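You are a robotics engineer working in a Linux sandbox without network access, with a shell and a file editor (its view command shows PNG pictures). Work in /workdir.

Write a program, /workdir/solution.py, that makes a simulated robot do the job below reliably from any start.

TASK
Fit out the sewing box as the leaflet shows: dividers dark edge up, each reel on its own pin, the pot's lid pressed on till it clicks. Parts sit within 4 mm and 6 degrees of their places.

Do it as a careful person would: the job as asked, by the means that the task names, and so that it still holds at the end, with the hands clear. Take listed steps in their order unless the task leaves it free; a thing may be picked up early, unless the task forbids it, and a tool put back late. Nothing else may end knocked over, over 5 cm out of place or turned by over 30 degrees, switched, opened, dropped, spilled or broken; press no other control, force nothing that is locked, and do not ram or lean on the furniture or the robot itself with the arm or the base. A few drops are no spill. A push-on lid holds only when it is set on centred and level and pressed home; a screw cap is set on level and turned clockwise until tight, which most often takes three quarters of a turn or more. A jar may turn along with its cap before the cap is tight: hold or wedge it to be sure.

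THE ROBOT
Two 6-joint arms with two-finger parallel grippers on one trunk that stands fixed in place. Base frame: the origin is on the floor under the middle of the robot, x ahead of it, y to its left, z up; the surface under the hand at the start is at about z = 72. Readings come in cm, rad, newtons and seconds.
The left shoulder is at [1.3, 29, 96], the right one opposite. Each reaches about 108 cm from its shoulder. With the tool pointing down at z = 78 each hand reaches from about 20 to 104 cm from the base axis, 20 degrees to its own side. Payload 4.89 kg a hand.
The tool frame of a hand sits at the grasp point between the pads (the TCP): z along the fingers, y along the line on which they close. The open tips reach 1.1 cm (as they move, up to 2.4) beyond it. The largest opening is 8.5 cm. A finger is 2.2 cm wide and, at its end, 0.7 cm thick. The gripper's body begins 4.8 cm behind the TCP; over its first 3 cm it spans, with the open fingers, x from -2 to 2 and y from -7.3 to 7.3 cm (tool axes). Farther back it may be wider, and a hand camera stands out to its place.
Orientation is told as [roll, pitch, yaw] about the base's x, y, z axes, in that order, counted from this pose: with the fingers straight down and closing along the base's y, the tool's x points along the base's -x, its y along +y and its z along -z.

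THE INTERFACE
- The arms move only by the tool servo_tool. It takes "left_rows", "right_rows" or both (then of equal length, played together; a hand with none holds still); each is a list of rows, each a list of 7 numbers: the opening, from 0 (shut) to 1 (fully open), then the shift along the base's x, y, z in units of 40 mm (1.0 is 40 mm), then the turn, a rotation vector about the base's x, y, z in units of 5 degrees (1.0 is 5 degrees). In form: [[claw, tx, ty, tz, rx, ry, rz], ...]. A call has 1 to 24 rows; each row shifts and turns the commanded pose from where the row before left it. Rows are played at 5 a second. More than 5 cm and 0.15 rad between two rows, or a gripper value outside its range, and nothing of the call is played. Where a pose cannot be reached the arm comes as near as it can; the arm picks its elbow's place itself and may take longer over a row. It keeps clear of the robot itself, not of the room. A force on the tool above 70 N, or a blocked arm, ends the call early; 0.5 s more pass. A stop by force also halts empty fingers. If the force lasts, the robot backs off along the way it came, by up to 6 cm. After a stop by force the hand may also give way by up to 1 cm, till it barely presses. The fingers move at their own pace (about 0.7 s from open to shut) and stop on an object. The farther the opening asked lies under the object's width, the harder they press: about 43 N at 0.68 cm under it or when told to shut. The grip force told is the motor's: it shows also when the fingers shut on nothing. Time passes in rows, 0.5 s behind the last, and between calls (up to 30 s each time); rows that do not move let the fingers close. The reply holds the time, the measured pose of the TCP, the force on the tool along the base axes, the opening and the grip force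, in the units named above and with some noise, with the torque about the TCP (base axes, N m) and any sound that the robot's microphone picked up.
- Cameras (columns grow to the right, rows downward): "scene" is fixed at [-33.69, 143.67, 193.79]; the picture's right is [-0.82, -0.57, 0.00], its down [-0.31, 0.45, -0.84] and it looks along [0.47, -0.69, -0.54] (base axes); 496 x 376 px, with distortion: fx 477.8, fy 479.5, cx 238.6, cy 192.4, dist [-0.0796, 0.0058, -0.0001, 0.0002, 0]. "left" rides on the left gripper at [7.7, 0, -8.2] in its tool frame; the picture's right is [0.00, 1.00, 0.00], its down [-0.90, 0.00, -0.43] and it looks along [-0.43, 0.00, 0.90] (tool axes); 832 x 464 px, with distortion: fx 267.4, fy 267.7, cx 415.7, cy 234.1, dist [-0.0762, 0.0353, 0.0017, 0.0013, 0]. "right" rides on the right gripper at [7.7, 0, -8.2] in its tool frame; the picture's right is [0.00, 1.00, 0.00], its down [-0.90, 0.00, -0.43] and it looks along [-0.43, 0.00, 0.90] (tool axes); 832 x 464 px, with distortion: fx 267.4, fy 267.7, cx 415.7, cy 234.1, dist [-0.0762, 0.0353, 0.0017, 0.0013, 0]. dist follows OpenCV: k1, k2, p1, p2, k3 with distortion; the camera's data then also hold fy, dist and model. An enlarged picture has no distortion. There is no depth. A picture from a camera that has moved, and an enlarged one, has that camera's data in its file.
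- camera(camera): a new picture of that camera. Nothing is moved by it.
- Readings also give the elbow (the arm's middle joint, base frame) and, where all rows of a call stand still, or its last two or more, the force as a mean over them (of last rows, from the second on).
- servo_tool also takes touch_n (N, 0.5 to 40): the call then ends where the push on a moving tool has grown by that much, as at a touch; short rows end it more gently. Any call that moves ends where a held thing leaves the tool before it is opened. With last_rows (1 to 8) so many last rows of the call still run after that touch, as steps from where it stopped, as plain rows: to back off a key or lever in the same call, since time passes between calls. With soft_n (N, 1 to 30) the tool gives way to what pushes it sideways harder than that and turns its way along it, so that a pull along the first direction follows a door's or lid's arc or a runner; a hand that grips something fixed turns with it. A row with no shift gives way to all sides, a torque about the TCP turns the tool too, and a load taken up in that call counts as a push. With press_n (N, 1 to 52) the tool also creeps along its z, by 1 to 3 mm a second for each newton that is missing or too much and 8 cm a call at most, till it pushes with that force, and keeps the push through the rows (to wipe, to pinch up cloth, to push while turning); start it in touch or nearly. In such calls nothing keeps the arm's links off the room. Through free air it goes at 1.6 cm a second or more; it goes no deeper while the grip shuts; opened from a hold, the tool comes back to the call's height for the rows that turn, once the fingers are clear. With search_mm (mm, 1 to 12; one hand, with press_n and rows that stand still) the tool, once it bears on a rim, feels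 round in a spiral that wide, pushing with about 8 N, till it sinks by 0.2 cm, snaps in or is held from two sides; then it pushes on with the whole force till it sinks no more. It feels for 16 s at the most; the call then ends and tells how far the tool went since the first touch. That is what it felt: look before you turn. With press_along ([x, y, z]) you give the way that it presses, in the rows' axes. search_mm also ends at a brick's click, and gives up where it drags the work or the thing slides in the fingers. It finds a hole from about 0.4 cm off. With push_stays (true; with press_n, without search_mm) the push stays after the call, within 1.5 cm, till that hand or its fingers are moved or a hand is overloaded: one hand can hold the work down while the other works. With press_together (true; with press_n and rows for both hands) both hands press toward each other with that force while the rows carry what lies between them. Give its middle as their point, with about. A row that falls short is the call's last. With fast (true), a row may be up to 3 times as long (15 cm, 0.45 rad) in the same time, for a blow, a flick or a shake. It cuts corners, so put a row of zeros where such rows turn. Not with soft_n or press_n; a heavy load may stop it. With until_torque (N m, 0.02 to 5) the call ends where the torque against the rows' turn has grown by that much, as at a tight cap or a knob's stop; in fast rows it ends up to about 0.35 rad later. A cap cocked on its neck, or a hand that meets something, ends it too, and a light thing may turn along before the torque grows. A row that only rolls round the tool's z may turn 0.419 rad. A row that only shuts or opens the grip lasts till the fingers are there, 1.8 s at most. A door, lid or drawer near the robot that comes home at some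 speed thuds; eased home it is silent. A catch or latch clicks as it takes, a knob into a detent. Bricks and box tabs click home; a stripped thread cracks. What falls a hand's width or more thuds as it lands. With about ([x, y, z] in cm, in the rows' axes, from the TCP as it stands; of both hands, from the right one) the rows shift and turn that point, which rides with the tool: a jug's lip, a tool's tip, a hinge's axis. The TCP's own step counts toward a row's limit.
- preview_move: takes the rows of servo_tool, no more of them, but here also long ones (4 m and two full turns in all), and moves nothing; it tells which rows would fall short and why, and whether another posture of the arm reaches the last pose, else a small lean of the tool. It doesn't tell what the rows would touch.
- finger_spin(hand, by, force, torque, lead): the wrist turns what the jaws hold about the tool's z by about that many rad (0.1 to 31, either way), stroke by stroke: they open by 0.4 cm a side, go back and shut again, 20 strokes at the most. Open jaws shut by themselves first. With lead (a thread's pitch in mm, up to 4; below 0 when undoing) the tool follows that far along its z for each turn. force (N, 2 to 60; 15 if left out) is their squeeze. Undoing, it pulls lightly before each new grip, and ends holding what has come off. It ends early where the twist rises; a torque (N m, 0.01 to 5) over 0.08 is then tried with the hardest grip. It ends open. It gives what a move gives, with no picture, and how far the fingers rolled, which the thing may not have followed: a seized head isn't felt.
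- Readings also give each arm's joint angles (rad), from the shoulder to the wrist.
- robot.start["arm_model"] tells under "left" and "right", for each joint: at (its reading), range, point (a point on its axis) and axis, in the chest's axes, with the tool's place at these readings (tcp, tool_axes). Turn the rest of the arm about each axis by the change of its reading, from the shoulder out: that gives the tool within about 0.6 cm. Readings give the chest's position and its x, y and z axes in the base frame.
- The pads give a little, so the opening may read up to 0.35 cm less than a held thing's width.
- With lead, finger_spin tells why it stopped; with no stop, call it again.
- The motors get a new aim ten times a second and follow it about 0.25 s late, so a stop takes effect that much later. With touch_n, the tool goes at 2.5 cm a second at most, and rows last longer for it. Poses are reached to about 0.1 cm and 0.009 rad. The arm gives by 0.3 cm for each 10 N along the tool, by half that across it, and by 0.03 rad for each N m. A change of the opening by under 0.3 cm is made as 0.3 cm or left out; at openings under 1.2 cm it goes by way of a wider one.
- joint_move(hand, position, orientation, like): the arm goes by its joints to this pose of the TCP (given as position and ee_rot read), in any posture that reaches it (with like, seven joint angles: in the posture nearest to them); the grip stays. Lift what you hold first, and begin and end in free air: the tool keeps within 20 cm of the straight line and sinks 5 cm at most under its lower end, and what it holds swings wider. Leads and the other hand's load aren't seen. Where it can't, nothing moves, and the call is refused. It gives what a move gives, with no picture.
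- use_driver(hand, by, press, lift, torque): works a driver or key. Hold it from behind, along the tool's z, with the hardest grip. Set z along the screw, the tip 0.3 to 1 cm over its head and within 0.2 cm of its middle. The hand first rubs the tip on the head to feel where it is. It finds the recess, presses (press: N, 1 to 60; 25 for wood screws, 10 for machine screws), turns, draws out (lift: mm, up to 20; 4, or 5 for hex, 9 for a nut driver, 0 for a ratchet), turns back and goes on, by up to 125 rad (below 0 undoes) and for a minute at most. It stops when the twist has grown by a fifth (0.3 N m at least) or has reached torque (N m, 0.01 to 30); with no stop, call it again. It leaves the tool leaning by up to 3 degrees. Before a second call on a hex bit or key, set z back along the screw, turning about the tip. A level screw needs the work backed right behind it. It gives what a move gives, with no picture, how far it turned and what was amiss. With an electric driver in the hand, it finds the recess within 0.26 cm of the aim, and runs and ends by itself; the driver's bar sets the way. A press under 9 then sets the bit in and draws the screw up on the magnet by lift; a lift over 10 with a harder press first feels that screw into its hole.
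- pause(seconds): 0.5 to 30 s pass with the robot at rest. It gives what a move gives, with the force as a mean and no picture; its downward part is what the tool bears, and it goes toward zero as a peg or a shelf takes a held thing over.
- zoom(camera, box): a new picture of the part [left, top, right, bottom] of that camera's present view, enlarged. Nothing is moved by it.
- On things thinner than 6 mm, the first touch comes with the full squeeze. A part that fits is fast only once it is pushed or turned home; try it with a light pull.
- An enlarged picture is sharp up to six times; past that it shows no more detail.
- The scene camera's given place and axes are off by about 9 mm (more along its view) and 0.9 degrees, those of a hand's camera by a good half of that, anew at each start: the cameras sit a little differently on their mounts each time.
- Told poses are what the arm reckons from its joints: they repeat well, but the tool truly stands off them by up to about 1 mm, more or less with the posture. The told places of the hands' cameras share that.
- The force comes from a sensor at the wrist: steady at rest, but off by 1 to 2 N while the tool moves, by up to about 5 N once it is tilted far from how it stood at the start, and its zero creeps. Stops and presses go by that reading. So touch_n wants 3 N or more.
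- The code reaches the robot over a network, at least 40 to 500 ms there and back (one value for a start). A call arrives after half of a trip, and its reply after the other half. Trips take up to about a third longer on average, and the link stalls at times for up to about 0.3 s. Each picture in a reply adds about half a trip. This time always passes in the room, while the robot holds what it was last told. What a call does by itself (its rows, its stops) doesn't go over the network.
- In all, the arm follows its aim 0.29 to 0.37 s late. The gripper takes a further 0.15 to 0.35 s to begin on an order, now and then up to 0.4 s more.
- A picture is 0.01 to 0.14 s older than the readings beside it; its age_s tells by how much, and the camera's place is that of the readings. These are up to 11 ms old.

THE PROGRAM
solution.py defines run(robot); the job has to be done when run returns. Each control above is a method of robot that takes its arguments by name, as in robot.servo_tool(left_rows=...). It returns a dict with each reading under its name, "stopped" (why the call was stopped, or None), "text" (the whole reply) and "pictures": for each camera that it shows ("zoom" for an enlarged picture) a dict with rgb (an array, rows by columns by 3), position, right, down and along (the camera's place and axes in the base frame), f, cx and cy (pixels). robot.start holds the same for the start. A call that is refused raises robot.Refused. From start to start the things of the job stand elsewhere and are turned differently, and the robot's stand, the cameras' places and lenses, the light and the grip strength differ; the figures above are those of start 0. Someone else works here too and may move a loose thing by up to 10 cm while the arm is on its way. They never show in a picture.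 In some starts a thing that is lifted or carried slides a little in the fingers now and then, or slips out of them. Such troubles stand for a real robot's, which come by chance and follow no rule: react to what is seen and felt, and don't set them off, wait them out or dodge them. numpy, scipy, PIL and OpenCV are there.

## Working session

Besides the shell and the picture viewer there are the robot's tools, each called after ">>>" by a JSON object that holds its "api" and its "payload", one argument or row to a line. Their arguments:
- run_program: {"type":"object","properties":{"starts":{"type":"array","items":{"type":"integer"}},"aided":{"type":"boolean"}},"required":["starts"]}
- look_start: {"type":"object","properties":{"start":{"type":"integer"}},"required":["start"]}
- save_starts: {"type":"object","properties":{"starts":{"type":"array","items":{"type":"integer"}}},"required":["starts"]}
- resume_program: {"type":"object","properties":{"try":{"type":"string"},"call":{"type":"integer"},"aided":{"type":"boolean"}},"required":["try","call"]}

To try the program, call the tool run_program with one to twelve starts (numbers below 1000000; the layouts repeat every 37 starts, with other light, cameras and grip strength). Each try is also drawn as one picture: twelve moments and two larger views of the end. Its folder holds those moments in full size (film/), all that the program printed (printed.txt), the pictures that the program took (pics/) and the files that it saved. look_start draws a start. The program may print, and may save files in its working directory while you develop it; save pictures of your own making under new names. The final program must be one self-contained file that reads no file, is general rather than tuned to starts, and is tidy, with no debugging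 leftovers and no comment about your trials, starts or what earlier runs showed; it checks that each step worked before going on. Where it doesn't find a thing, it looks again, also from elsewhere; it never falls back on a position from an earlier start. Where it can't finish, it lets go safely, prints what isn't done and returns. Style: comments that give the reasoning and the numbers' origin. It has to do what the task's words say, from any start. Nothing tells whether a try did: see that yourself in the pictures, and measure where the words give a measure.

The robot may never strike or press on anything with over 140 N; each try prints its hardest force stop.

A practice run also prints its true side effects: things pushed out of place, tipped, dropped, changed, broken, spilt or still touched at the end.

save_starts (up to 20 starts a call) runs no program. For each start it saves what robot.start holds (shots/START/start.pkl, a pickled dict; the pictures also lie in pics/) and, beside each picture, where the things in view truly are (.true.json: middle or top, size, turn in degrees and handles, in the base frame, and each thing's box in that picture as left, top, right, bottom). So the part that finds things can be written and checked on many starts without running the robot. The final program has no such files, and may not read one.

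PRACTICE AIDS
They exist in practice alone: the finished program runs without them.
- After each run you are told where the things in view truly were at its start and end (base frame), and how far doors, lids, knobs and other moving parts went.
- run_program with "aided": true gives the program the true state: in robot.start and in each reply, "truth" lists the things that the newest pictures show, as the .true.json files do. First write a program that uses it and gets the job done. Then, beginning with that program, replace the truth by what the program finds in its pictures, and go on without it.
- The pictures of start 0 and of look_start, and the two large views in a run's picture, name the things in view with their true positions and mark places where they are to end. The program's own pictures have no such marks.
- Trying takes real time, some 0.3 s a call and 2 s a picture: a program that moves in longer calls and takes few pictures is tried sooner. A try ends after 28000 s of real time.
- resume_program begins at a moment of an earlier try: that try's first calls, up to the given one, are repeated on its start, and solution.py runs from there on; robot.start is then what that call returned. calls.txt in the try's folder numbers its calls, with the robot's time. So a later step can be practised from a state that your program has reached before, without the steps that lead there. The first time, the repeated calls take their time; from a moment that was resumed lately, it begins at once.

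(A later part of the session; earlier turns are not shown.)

View /workdir/pics/last_034.png

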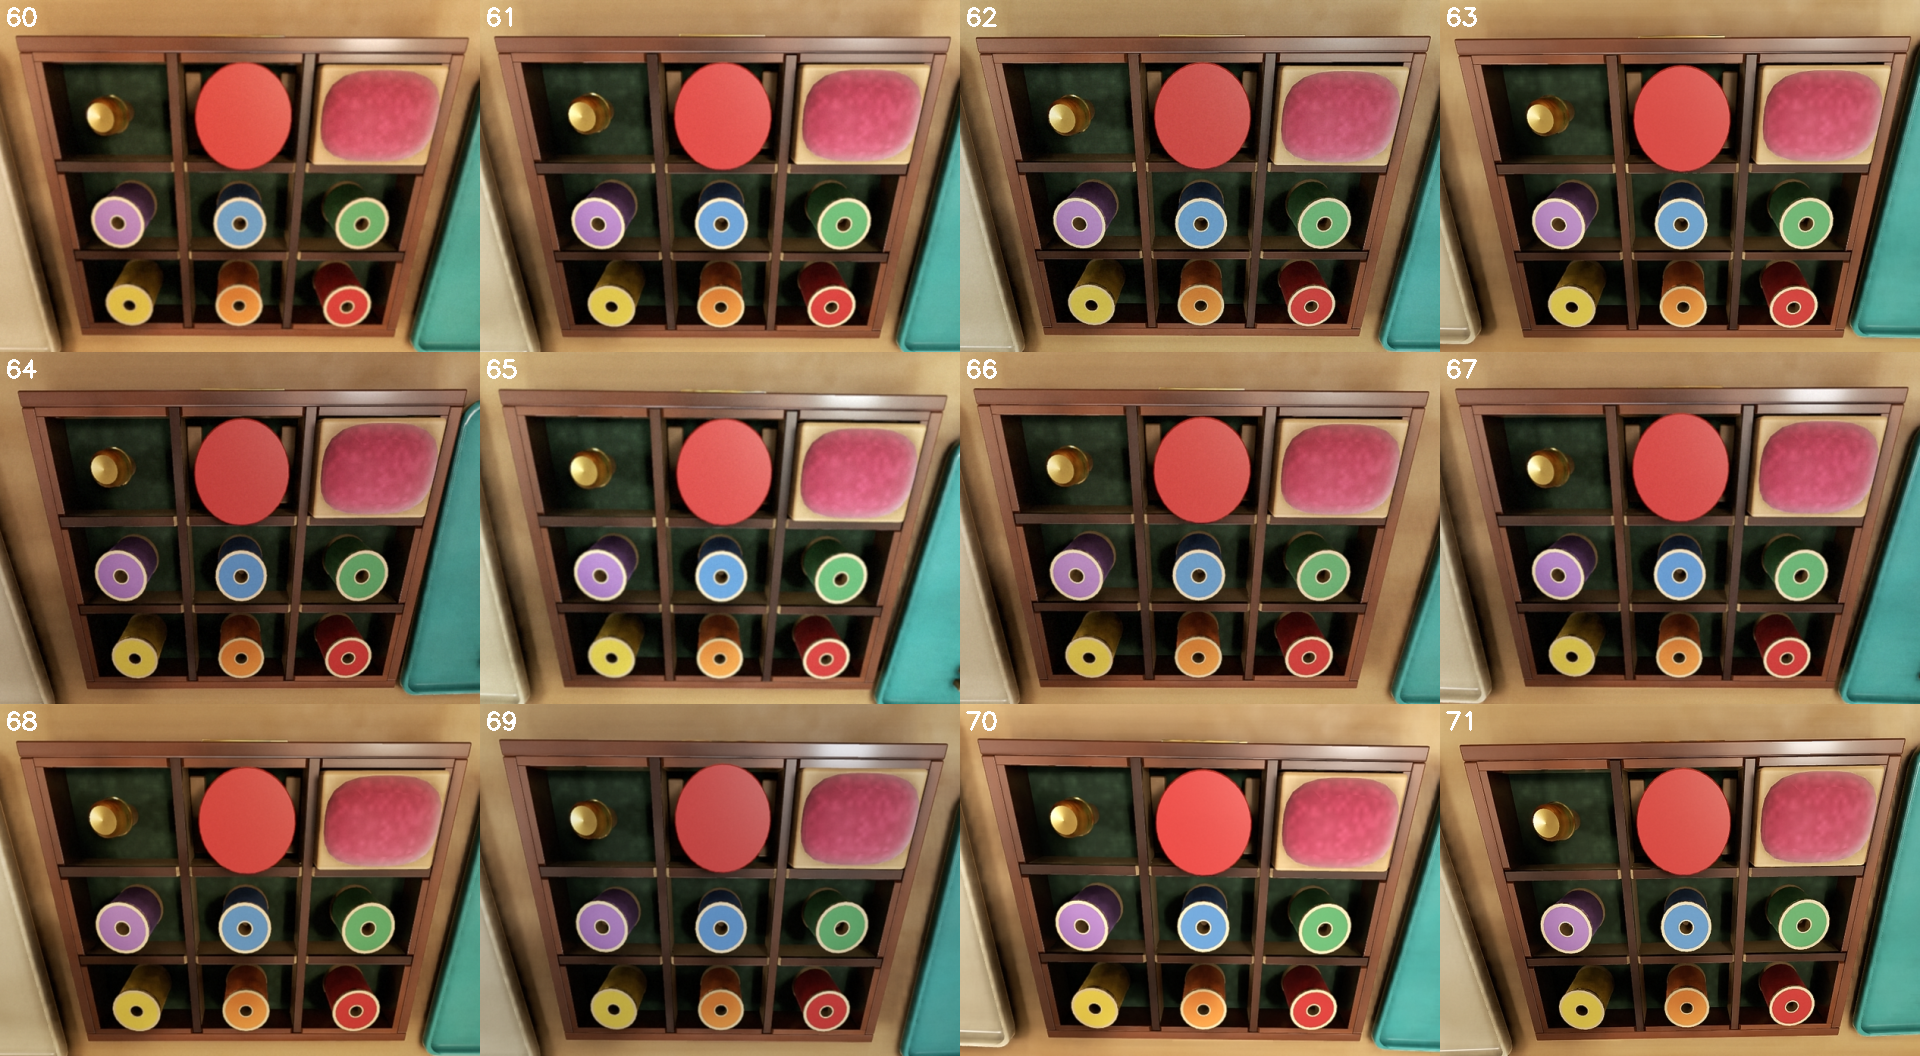

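>>> {"api": "run_program", "payload": {
  "starts": [72,73,74,3702,7440,11178,14917,18655,22398,26137,29877,33617]
}}

```text
start 72: the program ran to its end; ended at 798 s after 455 calls; force stops 0; side effects: none; picture: runs/035_start72/film.png
truly, at the start (base frame, cm): sewing box middle [78.9, 0.3, 74.7], turned -90.0 degrees; long divider middle [76.8, 26.5, 73.9], turned -90.0 degrees; short divider middle [72.4, 26.5, 73.9], turned -90.0 degrees; long divider middle [85.6, 26.5, 73.9], turned -90.0 degrees; short divider middle [81.2, 26.5, 73.9], turned -90.0 degrees; red cotton reel middle [86.0, -30.5, 74.7], turned -90.0 degrees; orange cotton reel middle [79.5, -18.7, 74.7], turned -90.0 degrees; yellow cotton reel middle [86.0, -36.3, 74.7], turned -90.0 degrees; green cotton reel middle [86.0, -18.7, 74.7], turned -90.0 degrees; blue cotton reel middle [79.5, -24.5, 74.7], turned -90.0 degrees; purple cotton reel middle [86.0, -24.5, 74.7], turned -90.0 degrees; pincushion block middle [72.6, -20.5, 75.3], turned -90.0 degrees; button pot middle [72.6, -29.5, 74.6], turned -90.0 degrees; brass thimble middle [72.4, -36.3, 73.6], turned -90.0 degrees; button pot lid middle [79.3, -33.7, 73.1], turned -90.0 degrees; notions tray middle [79.0, -27.5, 72.8], turned -90.0 degrees
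truly, at the end (base frame, cm): sewing box middle [78.7, 0.6, 74.7], turned -90.0 degrees; long divider middle [81.3, 0.6, 74.4], turned -90.0 degrees; short divider middle [78.7, 4.0, 74.4], turned -180.0 degrees; long divider middle [76.0, 0.5, 74.4], turned -90.0 degrees; short divider middle [78.7, -2.9, 74.4], turned -180.0 degrees; red cotton reel middle [84.1, 7.6, 75.2], turned -124.0 degrees; orange cotton reel middle [84.1, 0.6, 75.2], turned -90.0 degrees; yellow cotton reel middle [84.1, -6.4, 75.2], turned -90.0 degrees; green cotton reel middle [78.7, 7.6, 75.2], turned -90.0 degrees; blue cotton reel middle [78.7, 0.6, 75.2], turned -90.0 degrees; purple cotton reel middle [78.7, -6.5, 75.2], turned -90.0 degrees; pincushion block middle [73.2, 7.5, 75.8], turned -90.0 degrees; button pot middle [73.2, 0.5, 75.1], turned -88.0 degrees; brass thimble middle [73.2, -6.5, 76.5], turned -90.0 degrees; button pot lid middle [73.2, 0.5, 76.9], turned -91.0 degrees; muddy handkerchief middle [29.8, -73.2, 76.1], its own corners [[41.7, -65.2, 76.1], [22.4, -61.2, 76.1], [18.3, -80.6, 76.1], [37.6, -84.6, 76.1]], 100% lying open
red reel: it is no longer where it was
The sewing box is fitted out.

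start 73: the program ran to its end; ended at 1087 s after 616 calls; force stops 0; side effects: none; picture: runs/035_start73/film.png
truly, at the start (base frame, cm): sewing box middle [41.0, 54.6, 74.7], turned -47.0 degrees; long divider middle [21.4, 73.0, 73.9], turned -45.0 degrees; short divider middle [18.3, 69.9, 73.9], turned -45.0 degrees; long divider middle [27.6, 79.3, 73.9], turned -45.0 degrees; short divider middle [24.5, 76.2, 73.9], turned -45.0 degrees; red cotton reel middle [68.2, 39.2, 74.7], turned -45.0 degrees; orange cotton reel middle [55.3, 43.0, 74.7], turned -45.0 degrees; yellow cotton reel middle [72.3, 35.1, 74.7], turned -45.0 degrees; green cotton reel middle [59.9, 47.6, 74.7], turned -45.0 degrees; blue cotton reel middle [59.4, 38.9, 74.7], turned -45.0 degrees; purple cotton reel middle [64.0, 43.5, 74.7], turned -45.0 degrees; pincushion block middle [51.7, 36.8, 75.3], turned -45.0 degrees; button pot middle [58.1, 30.5, 74.6], turned -45.0 degrees; brass thimble middle [62.7, 25.5, 73.6], turned -45.0 degrees; button pot lid middle [65.8, 32.2, 73.1], turned -45.0 degrees; divider tray middle [23.0, 74.6, 72.8], turned -45.0 degrees
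truly, at the end (base frame, cm): sewing box middle [40.7, 54.7, 74.7], turned -47.0 degrees; long divider middle [38.7, 52.9, 74.4], turned -47.0 degrees; short divider middle [38.3, 57.3, 74.4], turned 43.0 degrees; long divider middle [42.7, 56.5, 74.4], turned -47.0 degrees; short divider middle [43.1, 52.1, 74.4], turned 43.0 degrees; red cotton reel middle [40.0, 63.6, 75.2], turned -45.0 degrees; orange cotton reel middle [44.7, 58.4, 75.2], turned -45.0 degrees; yellow cotton reel middle [49.5, 53.3, 75.2], turned -45.0 degrees; green cotton reel middle [36.0, 59.8, 75.2], turned -45.0 degrees; blue cotton reel middle [40.8, 54.7, 75.2], turned -45.0 degrees; purple cotton reel middle [45.6, 49.6, 75.2], turned -45.0 degrees; pincushion block middle [32.1, 56.2, 75.8], turned -47.0 degrees; button pot middle [36.8, 51.1, 75.1], turned -44.0 degrees; brass thimble middle [41.4, 45.9, 76.5], turned -45.0 degrees; button pot lid middle [36.8, 51.1, 76.9], turned -46.0 degrees; muddy handkerchief middle [58.7, -30.7, 76.1], its own corners [[61.5, -16.6, 76.1], [45.0, -27.5, 76.1], [55.8, -44.1, 76.1], [72.3, -33.3, 76.1]], 100% lying open
lid: the left arm did not get to its goal
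lid: the left arm did not get to its goal
lid: the left arm did not get to its goal
lid: the left arm did not get to its goal
lid: it is no longer where it was
The sewing box is fitted out.

start 74: the program ran to its end; ended at 740 s after 406 calls; force stops 0; side effects: none; picture: runs/035_start74/film.png
truly, at the start (base frame, cm): sewing box middle [68.0, -9.8, 74.7], turned -87.0 degrees; long divider middle [66.8, 16.5, 73.9], turned -90.0 degrees; short divider middle [62.4, 16.5, 73.9], turned -90.0 degrees; long divider middle [75.6, 16.5, 73.9], turned -90.0 degrees; short divider middle [71.2, 16.5, 73.9], turned -90.0 degrees; red cotton reel middle [76.0, -40.5, 74.7], turned -90.0 degrees; orange cotton reel middle [69.5, -28.7, 74.7], turned -90.0 degrees; yellow cotton reel middle [76.0, -46.3, 74.7], turned -90.0 degrees; green cotton reel middle [76.0, -28.7, 74.7], turned -90.0 degrees; blue cotton reel middle [69.5, -34.5, 74.7], turned -90.0 degrees; purple cotton reel middle [76.0, -34.5, 74.7], turned -90.0 degrees; pincushion block middle [62.6, -30.5, 75.3], turned -90.0 degrees; button pot middle [62.6, -39.5, 74.6], turned -90.0 degrees; brass thimble middle [62.4, -46.3, 73.6], turned -90.0 degrees; button pot lid middle [69.3, -43.7, 73.1], turned -90.0 degrees; divider tray middle [69.0, 16.5, 72.8], turned -90.0 degrees
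truly, at the end (base frame, cm): sewing box middle [67.9, -9.6, 74.7], turned -87.0 degrees; long divider middle [65.2, -9.7, 74.4], turned -87.0 degrees; short divider middle [67.6, -6.1, 74.4], turned -177.0 degrees; long divider middle [70.6, -9.5, 74.4], turned -87.0 degrees; short divider middle [68.0, -13.1, 74.4], turned -177.0 degrees; red cotton reel middle [73.0, -2.3, 75.2], turned -90.0 degrees; orange cotton reel middle [73.4, -9.3, 75.2], turned -90.0 degrees; yellow cotton reel middle [73.7, -16.4, 75.2], turned -90.0 degrees; green cotton reel middle [67.6, -2.5, 75.2], turned -90.0 degrees; blue cotton reel middle [68.0, -9.6, 75.2], turned -90.0 degrees; purple cotton reel middle [68.3, -16.6, 75.2], turned -91.0 degrees; pincushion block middle [62.2, -2.9, 75.8], turned -87.0 degrees; button pot middle [62.5, -9.8, 75.1], turned -90.0 degrees; brass thimble middle [62.9, -16.9, 76.5], turned -90.0 degrees; button pot lid middle [62.5, -9.8, 76.9], turned -90.0 degrees; notions tray middle [69.0, -37.5, 72.8], turned -90.0 degrees
The sewing box is fitted out.

start 3702: the program ran to its end; ended at 664 s after 381 calls; force stops 0; side effects: none; picture: runs/035_start3702/film.png
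truly, at the start (base frame, cm): sewing box middle [43.7, 51.9, 74.7], turned -45.0 degrees; long divider middle [25.0, 69.5, 73.9], turned -45.0 degrees; short divider middle [21.8, 66.4, 73.9], turned -45.0 degrees; long divider middle [31.2, 75.7, 73.9], turned -45.0 degrees; short divider middle [28.1, 72.6, 73.9], turned -45.0 degrees; red cotton reel middle [71.8, 35.7, 74.7], turned -45.0 degrees; orange cotton reel middle [58.8, 39.5, 74.7], turned -45.0 degrees; yellow cotton reel middle [75.9, 31.6, 74.7], turned -45.0 degrees; green cotton reel middle [63.4, 44.1, 74.7], turned -45.0 degrees; blue cotton reel middle [62.9, 35.4, 74.7], turned -45.0 degrees; purple cotton reel middle [67.5, 40.0, 74.7], turned -45.0 degrees; pincushion block middle [55.2, 33.3, 75.3], turned -45.0 degrees; button pot middle [61.6, 26.9, 74.6], turned -45.0 degrees; brass thimble middle [66.3, 22.0, 73.6], turned -45.0 degrees; button pot lid middle [69.3, 28.7, 73.1], turned -45.0 degrees; divider tray middle [26.5, 71.1, 72.8], turned -45.0 degrees
truly, at the end (base frame, cm): sewing box middle [43.6, 51.9, 74.7], turned -46.0 degrees; long divider middle [41.7, 50.1, 74.4], turned -45.0 degrees; short divider middle [46.1, 49.5, 74.4], turned 44.0 degrees; long divider middle [45.5, 53.9, 74.4], turned -45.0 degrees; short divider middle [41.2, 54.4, 74.4], turned 44.0 degrees; red cotton reel middle [42.6, 60.7, 75.2], turned -45.0 degrees; orange cotton reel middle [47.6, 55.8, 75.2], turned -45.0 degrees; yellow cotton reel middle [52.4, 50.7, 75.2], turned -44.0 degrees; green cotton reel middle [38.8, 57.0, 75.2], turned -45.0 degrees; blue cotton reel middle [43.7, 52.0, 75.2], turned -45.0 degrees; purple cotton reel middle [48.6, 47.0, 75.2], turned -45.0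 degrees; pincushion block middle [34.9, 53.2, 75.8], turned -46.0 degrees; button pot middle [39.8, 48.2, 75.1], turned -44.0 degrees; brass thimble middle [44.6, 43.2, 76.5], turned -45.0 degrees; button pot lid middle [39.8, 48.2, 76.9], turned -46.0 degrees; muddy handkerchief middle [62.2, -34.3, 76.1], its own corners [[65.0, -20.2, 76.1], [48.5, -31.0, 76.1], [59.3, -47.6, 76.1], [75.8, -36.8, 76.1]], 100% lying open
The sewing box is fitted out.

start 7440: the program ran to its end; ended at 737 s after 390 calls; force stops 0; side effects: none; picture: runs/035_start7440/film.png
truly, at the start (base frame, cm): sewing box middle [55.0, -48.1, 74.7], turned -134.0 degrees; long divider middle [74.5, -27.9, 73.9], turned -136.0 degrees; short divider middle [71.4, -24.7, 73.9], turned -136.0 degrees; long divider middle [80.5, -34.3, 73.9], turned -136.0 degrees; short divider middle [77.5, -31.1, 73.9], turned -136.0 degrees; red cotton reel middle [39.2, -75.3, 74.7], turned -135.0 degrees; orange cotton reel middle [43.0, -62.4, 74.7], turned -135.0 degrees; yellow cotton reel middle [35.1, -79.4, 74.7], turned -135.0 degrees; green cotton reel middle [47.6, -67.0, 74.7], turned -135.0 degrees; blue cotton reel middle [38.9, -66.5, 74.7], turned -135.0 degrees; purple cotton reel middle [43.5, -71.1, 74.7], turned -135.0 degrees; pincushion block middle [36.8, -58.8, 75.3], turned -135.0 degrees; button pot middle [30.5, -65.1, 74.6], turned -135.0 degrees; brass thimble middle [25.5, -69.8, 73.6], turned -135.0 degrees; button pot lid middle [32.2, -72.8, 73.1], turned -135.0 degrees; notions tray middle [36.4, -68.2, 72.8], turned -135.0 degrees
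truly, at the end (base frame, cm): sewing box middle [55.0, -48.1, 74.7], turned -134.0 degrees; long divider middle [53.1, -46.2, 74.4], turned -134.0 degrees; short divider middle [52.6, -50.5, 74.4], turned 136.0 degrees; long divider middle [57.0, -49.9, 74.4], turned -134.0 degrees; short divider middle [57.5, -45.6, 74.4], turned 136.0 degrees; red cotton reel middle [63.9, -46.9, 75.2], turned -135.0 degrees; orange cotton reel middle [59.0, -51.9, 75.2], turned -135.0 degrees; yellow cotton reel middle [54.1, -56.9, 75.2], turned -135.0 degrees; green cotton reel middle [60.0, -43.1, 75.2], turned -136.0 degrees; blue cotton reel middle [55.1, -48.1, 75.2], turned -136.0 degrees; purple cotton reel middle [50.2, -53.1, 75.2], turned -135.0 degrees; pincushion block middle [56.0, -39.3, 75.8], turned -134.0 degrees; button pot middle [51.2, -44.3, 75.1], turned -134.0 degrees; brass thimble middle [46.3, -49.3, 76.5], turned -135.0 degrees; button pot lid middle [51.2, -44.3, 76.9], turned -136.0 degrees; notions tray middle [36.4, -68.2, 72.8], turned -135.0 degrees
The sewing box is fitted out.

start 11178: the program ran to its end; ended at 719 s after 386 calls; force stops 0; side effects: none; picture: runs/035_start11178/film.png
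truly, at the start (base frame, cm): sewing box middle [50.6, -44.2, 74.7], turned -135.0 degrees; long divider middle [69.4, -26.2, 73.9], turned -136.0 degrees; short divider middle [66.3, -23.0, 73.9], turned -136.0 degrees; long divider middle [75.5, -32.5, 73.9], turned -136.0 degrees; short divider middle [72.4, -29.3, 73.9], turned -136.0 degrees; red cotton reel middle [35.7, -71.8, 74.7], turned -135.0 degrees; orange cotton reel middle [39.5, -58.8, 74.7], turned -135.0 degrees; yellow cotton reel middle [31.6, -75.9, 74.7], turned -135.0 degrees; green cotton reel middle [44.1, -63.4, 74.7], turned -135.0 degrees; blue cotton reel middle [35.4, -62.9, 74.7], turned -135.0 degrees; purple cotton reel middle [40.0, -67.5, 74.7], turned -135.0 degrees; pincushion block middle [33.3, -55.2, 75.3], turned -135.0 degrees; button pot middle [26.9, -61.6, 74.6], turned -135.0 degrees; brass thimble middle [22.0, -66.3, 73.6], turned -135.0 degrees; button pot lid middle [28.7, -69.3, 73.1], turned -135.0 degrees; notions tray middle [32.9, -64.7, 72.8], turned -135.0 degrees
truly, at the end (base frame, cm): sewing box middle [50.6, -44.0, 74.7], turned -135.0 degrees; long divider middle [48.7, -42.1, 74.4], turned -135.0 degrees; short divider middle [48.1, -46.5, 74.4], turned 135.0 degrees; long divider middle [52.5, -45.9, 74.4], turned -135.0 degrees; short divider middle [53.1, -41.6, 74.4], turned 135.0 degrees; red cotton reel middle [59.4, -42.9, 75.2], turned -135.0 degrees; orange cotton reel middle [54.4, -47.9, 75.2], turned -135.0 degrees; yellow cotton reel middle [49.5, -52.8, 75.2], turned -135.0 degrees; green cotton reel middle [55.7, -39.1, 75.2], turned -135.0 degrees; blue cotton reel middle [50.7, -44.1, 75.2], turned -135.0 degrees; purple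 cotton reel middle [45.7, -49.0, 75.2], turned -135.0 degrees; pincushion block middle [51.8, -35.3, 75.8], turned -135.0 degrees; button pot middle [46.8, -40.2, 75.1], turned -134.0 degrees; brass thimble middle [41.9, -45.0, 76.5], turned -135.0 degrees; button pot lid middle [46.8, -40.2, 76.9], turned -136.0 degrees; sewing box leaflet middle [70.5, -64.8, 85.3], turned -136.0 degrees
The sewing box is fitted out.

start 14917: the program ran to its end; ended at 680 s after 412 calls; force stops 0; side effects: none; picture: runs/035_start14917/film.png
truly, at the start (base frame, cm): sewing box middle [41.3, 56.0, 74.7], turned -49.0 degrees; long divider middle [21.4, 73.0, 73.9], turned -45.0 degrees; short divider middle [18.3, 69.9, 73.9], turned -45.0 degrees; long divider middle [27.6, 79.3, 73.9], turned -45.0 degrees; short divider middle [24.5, 76.2, 73.9], turned -45.0 degrees; red cotton reel middle [68.2, 39.2, 74.7], turned -45.0 degrees; orange cotton reel middle [55.3, 43.0, 74.7], turned -45.0 degrees; yellow cotton reel middle [72.3, 35.1, 74.7], turned -45.0 degrees; green cotton reel middle [59.9, 47.6, 74.7], turned -45.0 degrees; blue cotton reel middle [59.4, 38.9, 74.7], turned -45.0 degrees; purple cotton reel middle [64.0, 43.5, 74.7], turned -45.0 degrees; pincushion block middle [51.7, 36.8, 75.3], turned -45.0 degrees; button pot middle [58.1, 30.5, 74.6], turned -45.0 degrees; brass thimble middle [62.7, 25.5, 73.6], turned -45.0 degrees; button pot lid middle [65.8, 32.2, 73.1], turned -45.0 degrees; divider tray middle [23.0, 74.6, 72.8], turned -45.0 degrees
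truly, at the end (base frame, cm): sewing box middle [41.1, 56.3, 74.7], turned -49.0 degrees; long divider middle [43.1, 58.1, 74.4], turned -49.0 degrees; short divider middle [38.7, 58.9, 74.4], turned 41.0 degrees; long divider middle [39.0, 54.5, 74.4], turned -49.0 degrees; short divider middle [43.3, 53.6, 74.4], turned 41.0 degrees; red cotton reel middle [40.6, 65.2, 75.2], turned -45.0 degrees; orange cotton reel middle [45.2, 59.9, 75.2], turned -44.0 degrees; yellow cotton reel middle [49.7, 54.6, 75.2], turned -45.0 degrees; green cotton reel middle [36.5, 61.6, 75.2], turned -44.0 degrees; blue cotton reel middle [41.1, 56.3, 75.2], turned -45.0 degrees; purple cotton reel middle [45.7, 51.1, 75.2], turned -45.0 degrees; pincushion block middle [32.4, 58.1, 75.8], turned -49.0 degrees; button pot middle [37.0, 52.9, 75.1], turned -44.0 degrees; brass thimble middle [41.5, 47.5, 76.5], turned -45.0 degrees; button pot lid middle [37.0, 52.9, 76.9], turned -46.0 degrees; muddy handkerchief middle [58.7, -30.7, 76.1], its own corners [[61.5, -16.6, 76.1], [45.0, -27.5, 76.1], [55.8, -44.1, 76.1], [72.3, -33.3, 76.1]], 100% lying open
The sewing box is fitted out.

start 18655: the program ran to its end; ended at 677 s after 389 calls; force stops 0; side effects: none; picture: runs/035_start18655/film.png
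truly, at the start (base frame, cm): sewing box middle [44.2, 50.6, 74.7], turned -45.0 degrees; long divider middle [25.0, 69.5, 73.9], turned -45.0 degrees; short divider middle [21.8, 66.4, 73.9], turned -45.0 degrees; long divider middle [31.2, 75.7, 73.9], turned -45.0 degrees; short divider middle [28.1, 72.6, 73.9], turned -45.0 degrees; red cotton reel middle [71.8, 35.7, 74.7], turned -45.0 degrees; orange cotton reel middle [58.8, 39.5, 74.7], turned -45.0 degrees; yellow cotton reel middle [75.9, 31.6, 74.7], turned -45.0 degrees; green cotton reel middle [63.4, 44.1, 74.7], turned -45.0 degrees; blue cotton reel middle [62.9, 35.4, 74.7], turned -45.0 degrees; purple cotton reel middle [67.5, 40.0, 74.7], turned -45.0 degrees; pincushion block middle [55.2, 33.3, 75.3], turned -45.0 degrees; button pot middle [61.6, 26.9, 74.6], turned -45.0 degrees; brass thimble middle [66.3, 22.0, 73.6], turned -45.0 degrees; button pot lid middle [69.3, 28.7, 73.1], turned -45.0 degrees; divider tray middle [26.5, 71.1, 72.8], turned -45.0 degrees
truly, at the end (base frame, cm): sewing box middle [44.0, 50.7, 74.7], turned -45.0 degrees; long divider middle [42.0, 48.8, 74.4], turned -45.0 degrees; short divider middle [46.4, 48.2, 74.4], turned -135.0 degrees; long divider middle [45.8, 52.6, 74.4], turned -45.0 degrees; short divider middle [41.5, 53.1, 74.4], turned -135.0 degrees; red cotton reel middle [42.8, 59.5, 75.2], turned -45.0 degrees; orange cotton reel middle [47.8, 54.6, 75.2], turned -45.0 degrees; yellow cotton reel middle [52.8, 49.7, 75.2], turned -54.0 degrees; green cotton reel middle [39.0, 55.7, 75.2], turned -45.0 degrees; blue cotton reel middle [44.0, 50.7, 75.2], turned -45.0 degrees; purple cotton reel middle [48.9, 45.8, 75.2], turned -45.0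 degrees; pincushion block middle [35.2, 51.8, 75.8], turned -45.0 degrees; button pot middle [40.1, 46.9, 75.1], turned -43.0 degrees; brass thimble middle [45.1, 41.9, 76.5], turned -45.0 degrees; button pot lid middle [40.1, 46.9, 76.9], turned -45.0 degrees; muddy handkerchief middle [62.2, -34.3, 76.1], its own corners [[65.0, -20.2, 76.1], [48.5, -31.0, 76.1], [59.3, -47.6, 76.1], [75.8, -36.8, 76.1]], 100% lying open
The sewing box is fitted out.

start 22398: the program ran to its end; ended at 725 s after 446 calls; force stops 0; side effects: none; picture: runs/035_start22398/film.png
truly, at the start (base frame, cm): sewing box middle [44.9, 51.9, 74.7], turned -44.0 degrees; long divider middle [25.1, 70.1, 73.9], turned -46.0 degrees; short divider middle [22.0, 67.0, 73.9], turned -46.0 degrees; long divider middle [31.4, 76.2, 73.9], turned -46.0 degrees; short divider middle [28.3, 73.2, 73.9], turned -46.0 degrees; red cotton reel middle [71.8, 35.7, 74.7], turned -45.0 degrees; orange cotton reel middle [58.8, 39.5, 74.7], turned -45.0 degrees; yellow cotton reel middle [75.9, 31.6, 74.7], turned -45.0 degrees; green cotton reel middle [63.4, 44.1, 74.7], turned -45.0 degrees; blue cotton reel middle [62.9, 35.4, 74.7], turned -45.0 degrees; purple cotton reel middle [67.5, 40.0, 74.7], turned -45.0 degrees; pincushion block middle [55.2, 33.3, 75.3], turned -45.0 degrees; button pot middle [61.6, 26.9, 74.6], turned -45.0 degrees; brass thimble middle [66.3, 22.0, 73.6], turned -45.0 degrees; button pot lid middle [69.3, 28.7, 73.1], turned -45.0 degrees; divider tray middle [26.7, 71.6, 72.8], turned -46.0 degrees
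truly, at the end (base frame, cm): sewing box middle [44.7, 52.0, 74.7], turned -44.0 degrees; long divider middle [42.9, 50.1, 74.4], turned -44.0 degrees; short divider middle [47.3, 49.6, 74.4], turned -134.0 degrees; long divider middle [46.6, 54.0, 74.4], turned -44.0 degrees; short divider middle [42.2, 54.5, 74.4], turned -134.0 degrees; red cotton reel middle [43.5, 60.8, 75.2], turned -45.0 degrees; orange cotton reel middle [48.5, 55.9, 75.2], turned -45.0 degrees; yellow cotton reel middle [53.5, 51.1, 75.2], turned -45.0 degrees; green cotton reel middle [39.7, 56.9, 75.2], turned -46.0 degrees; blue cotton reel middle [44.8, 52.1, 75.2], turned -46.0 degrees; purple cotton reel middle [49.8, 47.2, 75.2], turned -44.0 degrees; pincushion block middle [36.0, 53.1, 75.8], turned -44.0 degrees; button pot middle [41.0, 48.2, 75.1], turned -51.0 degrees; brass thimble middle [46.0, 43.3, 76.5], turned -45.0 degrees; button pot lid middle [41.0, 48.2, 76.9], turned -45.0 degrees; muddy handkerchief middle [62.2, -34.3, 76.1], its own corners [[65.0, -20.2, 76.1], [48.5, -31.0, 76.1], [59.3, -47.6, 76.1], [75.8, -36.8, 76.1]], 100% lying open
left short divider: it slipped out of the fingers
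The sewing box is fitted out.

start 26137: the program ran to its end; ended at 716 s after 417 calls; force stops 0; side effects: none; picture: runs/035_start26137/film.png
truly, at the start (base frame, cm): sewing box middle [44.5, 51.8, 74.7], turned -44.0 degrees; long divider middle [25.0, 69.5, 73.9], turned -45.0 degrees; short divider middle [21.8, 66.4, 73.9], turned -45.0 degrees; long divider middle [31.2, 75.7, 73.9], turned -45.0 degrees; short divider middle [28.1, 72.6, 73.9], turned -45.0 degrees; red cotton reel middle [71.8, 35.7, 74.7], turned -45.0 degrees; orange cotton reel middle [58.8, 39.5, 74.7], turned -45.0 degrees; yellow cotton reel middle [75.9, 31.6, 74.7], turned -45.0 degrees; green cotton reel middle [63.4, 44.1, 74.7], turned -45.0 degrees; blue cotton reel middle [62.9, 35.4, 74.7], turned -45.0 degrees; purple cotton reel middle [67.5, 40.0, 74.7], turned -45.0 degrees; pincushion block middle [55.2, 33.3, 75.3], turned -45.0 degrees; button pot middle [61.6, 26.9, 74.6], turned -45.0 degrees; brass thimble middle [66.3, 22.0, 73.6], turned -45.0 degrees; button pot lid middle [69.3, 28.7, 73.1], turned -45.0 degrees; divider tray middle [26.5, 71.1, 72.8], turned -45.0 degrees
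truly, at the end (base frame, cm): sewing box middle [44.3, 51.8, 74.7], turned -44.0 degrees; long divider middle [42.4, 49.9, 74.4], turned -44.0 degrees; short divider middle [46.8, 49.3, 74.4], turned -134.0 degrees; long divider middle [46.2, 53.7, 74.4], turned -44.0 degrees; short divider middle [41.8, 54.3, 74.4], turned -134.0 degrees; red cotton reel middle [43.1, 60.6, 75.2], turned -45.0 degrees; orange cotton reel middle [48.1, 55.7, 75.2], turned -45.0 degrees; yellow cotton reel middle [53.1, 50.9, 75.2], turned -45.0 degrees; green cotton reel middle [39.4, 56.7, 75.2], turned -45.0 degrees; blue cotton reel middle [44.4, 51.9, 75.2], turned -45.0 degrees; purple cotton reel middle [49.4, 46.9, 75.2], turned -45.0 degrees; pincushion block middle [35.5, 52.9, 75.8], turned -44.0 degrees; button pot middle [40.6, 48.1, 75.1], turned -45.0 degrees; brass thimble middle [45.5, 43.0, 76.5], turned -45.0 degrees; button pot lid middle [40.6, 48.1, 76.9], turned -45.0 degrees; sewing box leaflet middle [64.4, 70.9, 85.3], turned -45.0 degrees
red reel: it is no longer where it was
The sewing box is fitted out.

start 29877: the program ran to its end; ended at 670 s after 396 calls; force stops 0; side effects: none; picture: runs/035_start29877/film.png
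truly, at the start (base frame, cm): sewing box middle [50.6, -44.2, 74.7], turned -135.0 degrees; long divider middle [69.5, -25.0, 73.9], turned -135.0 degrees; short divider middle [66.4, -21.8, 73.9], turned -135.0 degrees; long divider middle [75.7, -31.2, 73.9], turned -135.0 degrees; short divider middle [72.6, -28.1, 73.9], turned -135.0 degrees; red cotton reel middle [35.7, -71.8, 74.7], turned -135.0 degrees; orange cotton reel middle [39.5, -58.8, 74.7], turned -135.0 degrees; yellow cotton reel middle [31.6, -75.9, 74.7], turned -135.0 degrees; green cotton reel middle [44.1, -63.4, 74.7], turned -135.0 degrees; blue cotton reel middle [35.4, -62.9, 74.7], turned -135.0 degrees; purple cotton reel middle [40.0, -67.5, 74.7], turned -135.0 degrees; pincushion block middle [33.3, -55.2, 75.3], turned -135.0 degrees; button pot middle [26.9, -61.6, 74.6], turned -135.0 degrees; brass thimble middle [22.0, -66.3, 73.6], turned -135.0 degrees; button pot lid middle [28.7, -69.3, 73.1], turned -135.0 degrees; divider tray middle [71.1, -26.5, 72.8], turned -135.0 degrees
truly, at the end (base frame, cm): sewing box middle [50.6, -44.1, 74.7], turned -135.0 degrees; long divider middle [48.7, -42.2, 74.4], turned -135.0 degrees; short divider middle [48.1, -46.6, 74.4], turned 135.0 degrees; long divider middle [52.5, -46.0, 74.4], turned -135.0 degrees; short divider middle [53.1, -41.6, 74.4], turned -45.0 degrees; red cotton reel middle [59.4, -43.0, 75.2], turned -135.0 degrees; orange cotton reel middle [54.5, -47.9, 75.2], turned -135.0 degrees; yellow cotton reel middle [49.5, -52.9, 75.2], turned -135.0 degrees; green cotton reel middle [55.6, -39.2, 75.2], turned -135.0 degrees; blue cotton reel middle [50.6, -44.1, 75.2], turned -135.0 degrees; purple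 cotton reel middle [45.7, -49.1, 75.2], turned -135.0 degrees; pincushion block middle [51.8, -35.4, 75.8], turned -135.0 degrees; button pot middle [46.8, -40.4, 75.1], turned -134.0 degrees; brass thimble middle [41.8, -45.3, 76.5], turned -135.0 degrees; button pot lid middle [46.8, -40.4, 76.9], turned -135.0 degrees; notions tray middle [32.9, -64.7, 72.8], turned -135.0 degrees
The sewing box is fitted out.

start 33617: the program ran to its end; ended at 819 s after 399 calls; force stops 0; side effects: none; picture: runs/035_start33617/film.png
truly, at the start (base frame, cm): sewing box middle [55.3, -47.8, 74.7], turned -137.0 degrees; long divider middle [73.0, -28.5, 73.9], turned -135.0 degrees; short divider middle [69.9, -25.4, 73.9], turned -135.0 degrees; long divider middle [79.3, -34.7, 73.9], turned -135.0 degrees; short divider middle [76.1, -31.6, 73.9], turned -135.0 degrees; red cotton reel middle [39.2, -75.3, 74.7], turned -135.0 degrees; orange cotton reel middle [43.0, -62.4, 74.7], turned -135.0 degrees; yellow cotton reel middle [35.1, -79.4, 74.7], turned -135.0 degrees; green cotton reel middle [47.6, -67.0, 74.7], turned -135.0 degrees; blue cotton reel middle [38.9, -66.5, 74.7], turned -135.0 degrees; purple cotton reel middle [43.5, -71.1, 74.7], turned -135.0 degrees; pincushion block middle [36.8, -58.8, 75.3], turned -135.0 degrees; button pot middle [30.5, -65.1, 74.6], turned -135.0 degrees; brass thimble middle [25.5, -69.8, 73.6], turned -135.0 degrees; button pot lid middle [32.2, -72.8, 73.1], turned -135.0 degrees; notions tray middle [36.4, -68.2, 72.8], turned -135.0 degrees
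truly, at the end (base frame, cm): sewing box middle [55.5, -47.6, 74.7], turned -137.0 degrees; long divider middle [53.7, -45.7, 74.4], turned -137.0 degrees; short divider middle [53.0, -50.0, 74.4], turned -47.0 degrees; long divider middle [57.4, -49.6, 74.4], turned -137.0 degrees; short divider middle [58.1, -45.2, 74.4], turned -47.0 degrees; red cotton reel middle [64.4, -46.8, 75.2], turned -135.0 degrees; orange cotton reel middle [59.3, -51.6, 75.2], turned -135.0 degrees; yellow cotton reel middle [54.2, -56.4, 75.2], turned -135.0 degrees; green cotton reel middle [60.7, -42.8, 75.2], turned -129.0 degrees; blue cotton reel middle [55.6, -47.6, 75.2], turned -135.0 degrees; purple cotton reel middle [50.5, -52.4, 75.2], turned -135.0 degrees; pincushion block middle [57.0, -38.9, 75.8], turned -137.0 degrees; button pot middle [52.0, -43.7, 75.1], turned -133.0 degrees; brass thimble middle [46.7, -48.5, 76.5], turned -127.0 degrees; button pot lid middle [52.0, -43.7, 76.9], turned -135.0 degrees; notions tray middle [36.4, -68.2, 72.8], turned -135.0 degrees
The sewing box is fitted out.
```

```bash
cd /workdir && cmp solution.py final_034.py && ls runs/035_start73 && ls runs/035_start73/pics | wc -l && sed -n '340,440p' runs/035_start73/calls.txt | cut -c1-150
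```

```text
calls.txt
film
film.png
pics
printed.txt
solution.py
310
340 617.4 s servo_tool
341 618.5 s servo_tool
342 622.9 s servo_tool
343 623.1 s zoom
344 625.0 s servo_tool
345 626.7 s servo_tool
346 631.1 s servo_tool
347 632.7 s servo_tool
348 632.9 s zoom
349 633.1 s zoom
350 637.0 s servo_tool
351 639.6 s servo_tool
352 641.9 s servo_tool
353 642.0 s zoom
354 642.2 s zoom
355 644.8 s servo_tool
356 645.8 s servo_tool
357 649.5 s servo_tool
358 653.7 s servo_tool
359 659.4 s servo_tool
360 660.9 s servo_tool
361 662.3 s servo_tool
362 665.1 s servo_tool
363 665.3 s preview_move
364 669.9 s servo_tool
365 670.0 s zoom
366 670.5 s preview_move
367 674.3 s servo_tool
368 674.5 s zoom
369 674.7 s preview_move
370 677.0 s servo_tool
371 677.1 s zoom
372 677.9 s preview_move
373 680.4 s servo_tool
374 680.5 s zoom
375 680.8 s preview_move
376 684.2 s servo_tool
377 684.4 s zoom
378 684.6 s preview_move
379 689.6 s servo_tool
380 689.8 s zoom
381 690.8 s preview_move
382 693.7 s servo_tool
383 693.8 s zoom
384 695.2 s servo_tool
385 696.2 s servo_tool
386 697.3 s servo_tool
387 701.9 s servo_tool
388 702.1 s zoom
389 704.5 s servo_tool
390 706.2 s servo_tool
391 710.6 s servo_tool
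392 712.2 s servo_tool
393 712.4 s zoom
394 712.6 s zoom
395 716.5 s servo_tool
396 719.0 s servo_tool
397 721.2 s servo_tool
398 721.4 s zoom
399 721.6 s zoom
400 724.1 s servo_tool
401 725.1 s servo_tool
402 728.8 s servo_tool
403 733.0 s servo_tool
404 734.1 s servo_tool
405 735.1 s servo_tool
406 740.8 s servo_tool
407 742.1 s servo_tool
408 743.7 s servo_tool
409 746.5 s servo_tool
410 746.7 s preview_move
411 751.3 s servo_tool
412 751.5 s zoom
413 751.8 s preview_move
414 755.6 s servo_tool
415 755.8 s zoom
416 756.0 s preview_move
417 758.3 s servo_tool
418 758.4 s zoom
419 759.2 s preview_move
420 761.6 s servo_tool
421 761.8 s zoom
422 762.0 s preview_move
423 765.5 s servo_tool
424 765.6 s zoom
425 765.9 s preview_move
426 770.9 s servo_tool
427 771.1 s zoom
428 772.1 s preview_move
429 774.9 s servo_tool
430 775.1 s zoom
431 776.4 s servo_tool
432 777.5 s servo_tool
433 778.5 s servo_tool
434 782.9 s servo_tool
435 783.1 s zoom
436 784.9 s servo_tool
437 786.5 s servo_tool
438 790.9 s servo_tool
439 792.6 s servo_tool
440 792.7 s zoom
```

View /workdir/runs/035_start73/film.png

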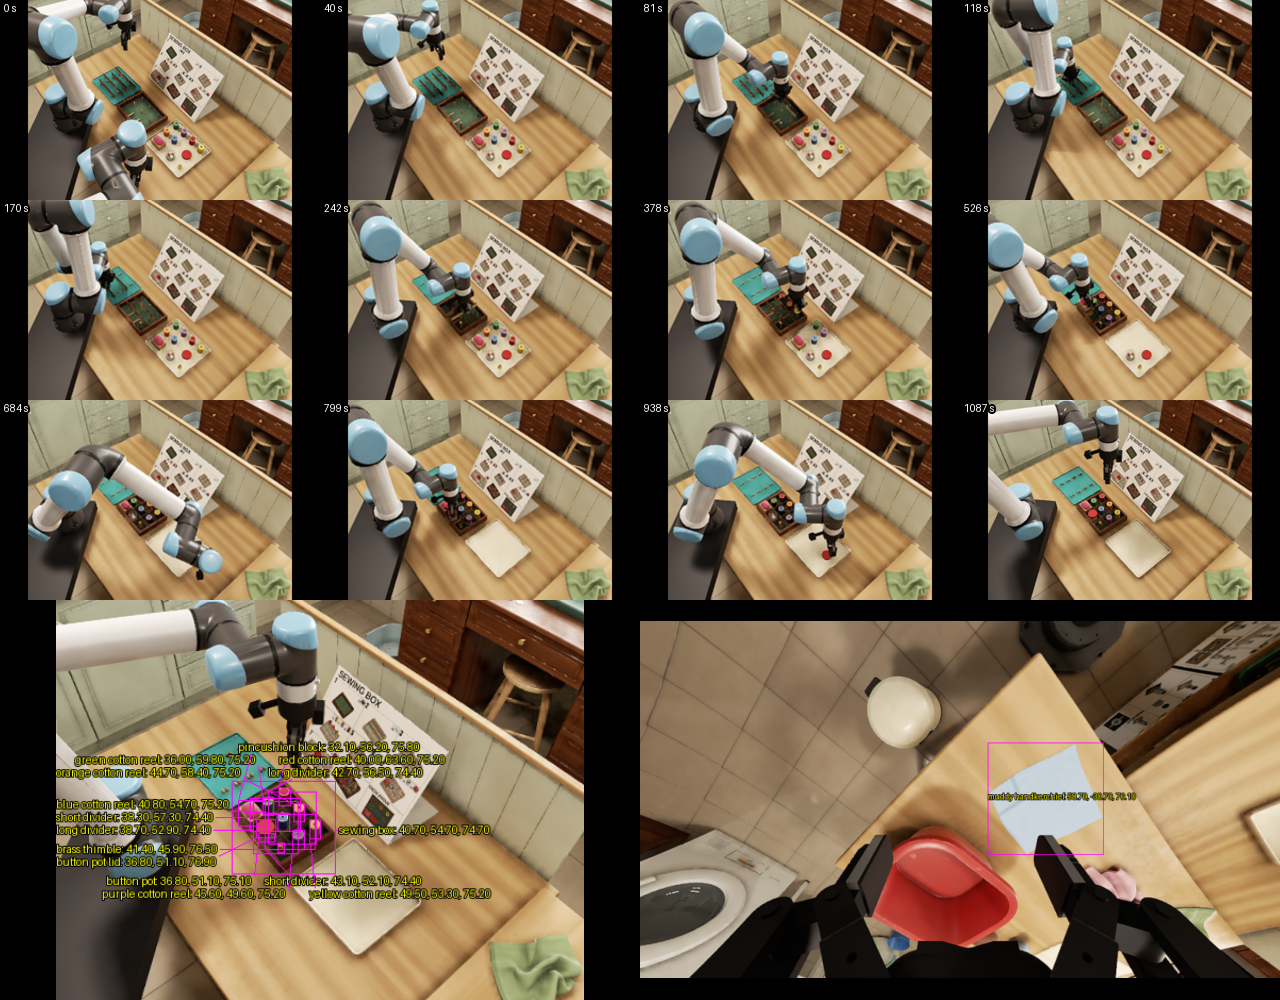

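```bash
cd /workdir && cat > solution.py <<'E'
def run(robot):
    print(robot.start["text"][:1500])
    import math
    a = math.radians(43)
    for name, row in (("lean +3", [.5, 0, 0, 0, .6 * math.sin(a), -.6 * math.cos(a), 0]), ("back 1cm", [.5, -.25 * math.cos(a), -.25 * math.sin(a), 0, 0, 0, 0])):
        print(name, robot.preview_move(left_rows=[row])["text"][:500])
E
```

```text
(no output)
```

>>> {"api": "resume_program", "payload": {
  "try": "035_start73",
  "call": 355
}}

```text
start 73: the program ran to its end; ended at 645 s after 2 calls; force stops 0; side effects: sewbox lid is still touched; picture: runs/036_start73/film.png
truly, at the start (base frame, cm): sewing box middle [41.0, 54.6, 74.7], turned -47.0 degrees; long divider middle [21.4, 73.0, 73.9], turned -45.0 degrees; short divider middle [18.3, 69.9, 73.9], turned -45.0 degrees; long divider middle [27.6, 79.3, 73.9], turned -45.0 degrees; short divider middle [24.5, 76.2, 73.9], turned -45.0 degrees; red cotton reel middle [68.2, 39.2, 74.7], turned -45.0 degrees; orange cotton reel middle [55.3, 43.0, 74.7], turned -45.0 degrees; yellow cotton reel middle [72.3, 35.1, 74.7], turned -45.0 degrees; green cotton reel middle [59.9, 47.6, 74.7], turned -45.0 degrees; blue cotton reel middle [59.4, 38.9, 74.7], turned -45.0 degrees; purple cotton reel middle [64.0, 43.5, 74.7], turned -45.0 degrees; pincushion block middle [51.7, 36.8, 75.3], turned -45.0 degrees; button pot middle [58.1, 30.5, 74.6], turned -45.0 degrees; brass thimble middle [62.7, 25.5, 73.6], turned -45.0 degrees; button pot lid middle [65.8, 32.2, 73.1], turned -45.0 degrees; divider tray middle [23.0, 74.6, 72.8], turned -45.0 degrees
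truly, at the end (base frame, cm): sewing box middle [40.7, 54.7, 74.7], turned -47.0 degrees; long divider middle [38.7, 52.9, 74.4], turned -47.0 degrees; short divider middle [38.3, 57.2, 74.4], turned 43.0 degrees; long divider middle [42.7, 56.5, 74.4], turned -47.0 degrees; short divider middle [43.1, 52.1, 74.4], turned 43.0 degrees; red cotton reel middle [40.0, 63.6, 75.2], turned -45.0 degrees; orange cotton reel middle [44.7, 58.4, 75.2], turned -45.0 degrees; yellow cotton reel middle [49.5, 53.3, 75.2], turned -45.0 degrees; green cotton reel middle [36.0, 59.8, 75.2], turned -45.0 degrees; blue cotton reel middle [40.8, 54.7, 75.2], turned -45.0 degrees; purple cotton reel middle [45.6, 49.6, 75.2], turned -45.0 degrees; pincushion block middle [32.1, 56.2, 75.8], turned -47.0 degrees; button pot middle [36.8, 51.0, 75.1], turned -45.0 degrees; brass thimble middle [41.4, 45.9, 76.5], turned -45.0 degrees; button pot lid middle [36.4, 50.9, 78.8], turned -45.0 degrees; divider tray middle [23.0, 74.6, 72.8], turned -45.0 degrees
time: 644.8
left_position: [36.05, 50.79, 80.47]
left_ee_rot: [0.009, -0.194, 0.224]
left_wrist_force: [0.1, 0.4, -0.2]
left_wrist_torque: [-0.02, 0.02, 0.0]
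left_opening: 4.83
left_gripper_force: 21.9
left_joint angles: [-0.813, -0.063, 0.0, 2.787, 2.89, 1.471, -0.581]
left_elbow: [4.7, 39.61, 138.4]
right_position: [46.03, -49.96, 107.96]
right_ee_rot: [0.0, 0.0, 0.0]
right_wrist_force: [-0.5, -0.5, 0.5]
right_wrist_torque: [0.06, -0.07, 0.03]
right_opening: 8.53
right_gripper_force: 0.0
right_joint angles: [-0.531, -0.246, 0.0, 1.944, 1.7, 1.571, -0.531]
right_elbow: [-2.5, -36.21, 137.21]
left joints allow a turn about the tool's z of: [2.443, 0.0]
chest position: [-0.01, -0.01, 95.99]
chest axes: [[1.0, 0.0, 0.0], [0.0, 1.0, 0.0], [0.0, 0.0, 1.0]]
lean +3 left hand would fall short: row 1 (row 1: the arm would meet the robot's body; short by 0.0 cm and 0.052 rad; no clear posture reaches the last pose from here; it does with the tool turned by [-0.244, -0.052, -0.07] rad about the base axes)
back 1cm left hand would fall short: row 1 (row 1: the arm would meet the robot's body; short by 1.0 cm and 0.0 rad; no clear posture reaches the last pose from here; it does with the tool turned by [-0.244, -0.052, -0.052] rad about the base axes)
```

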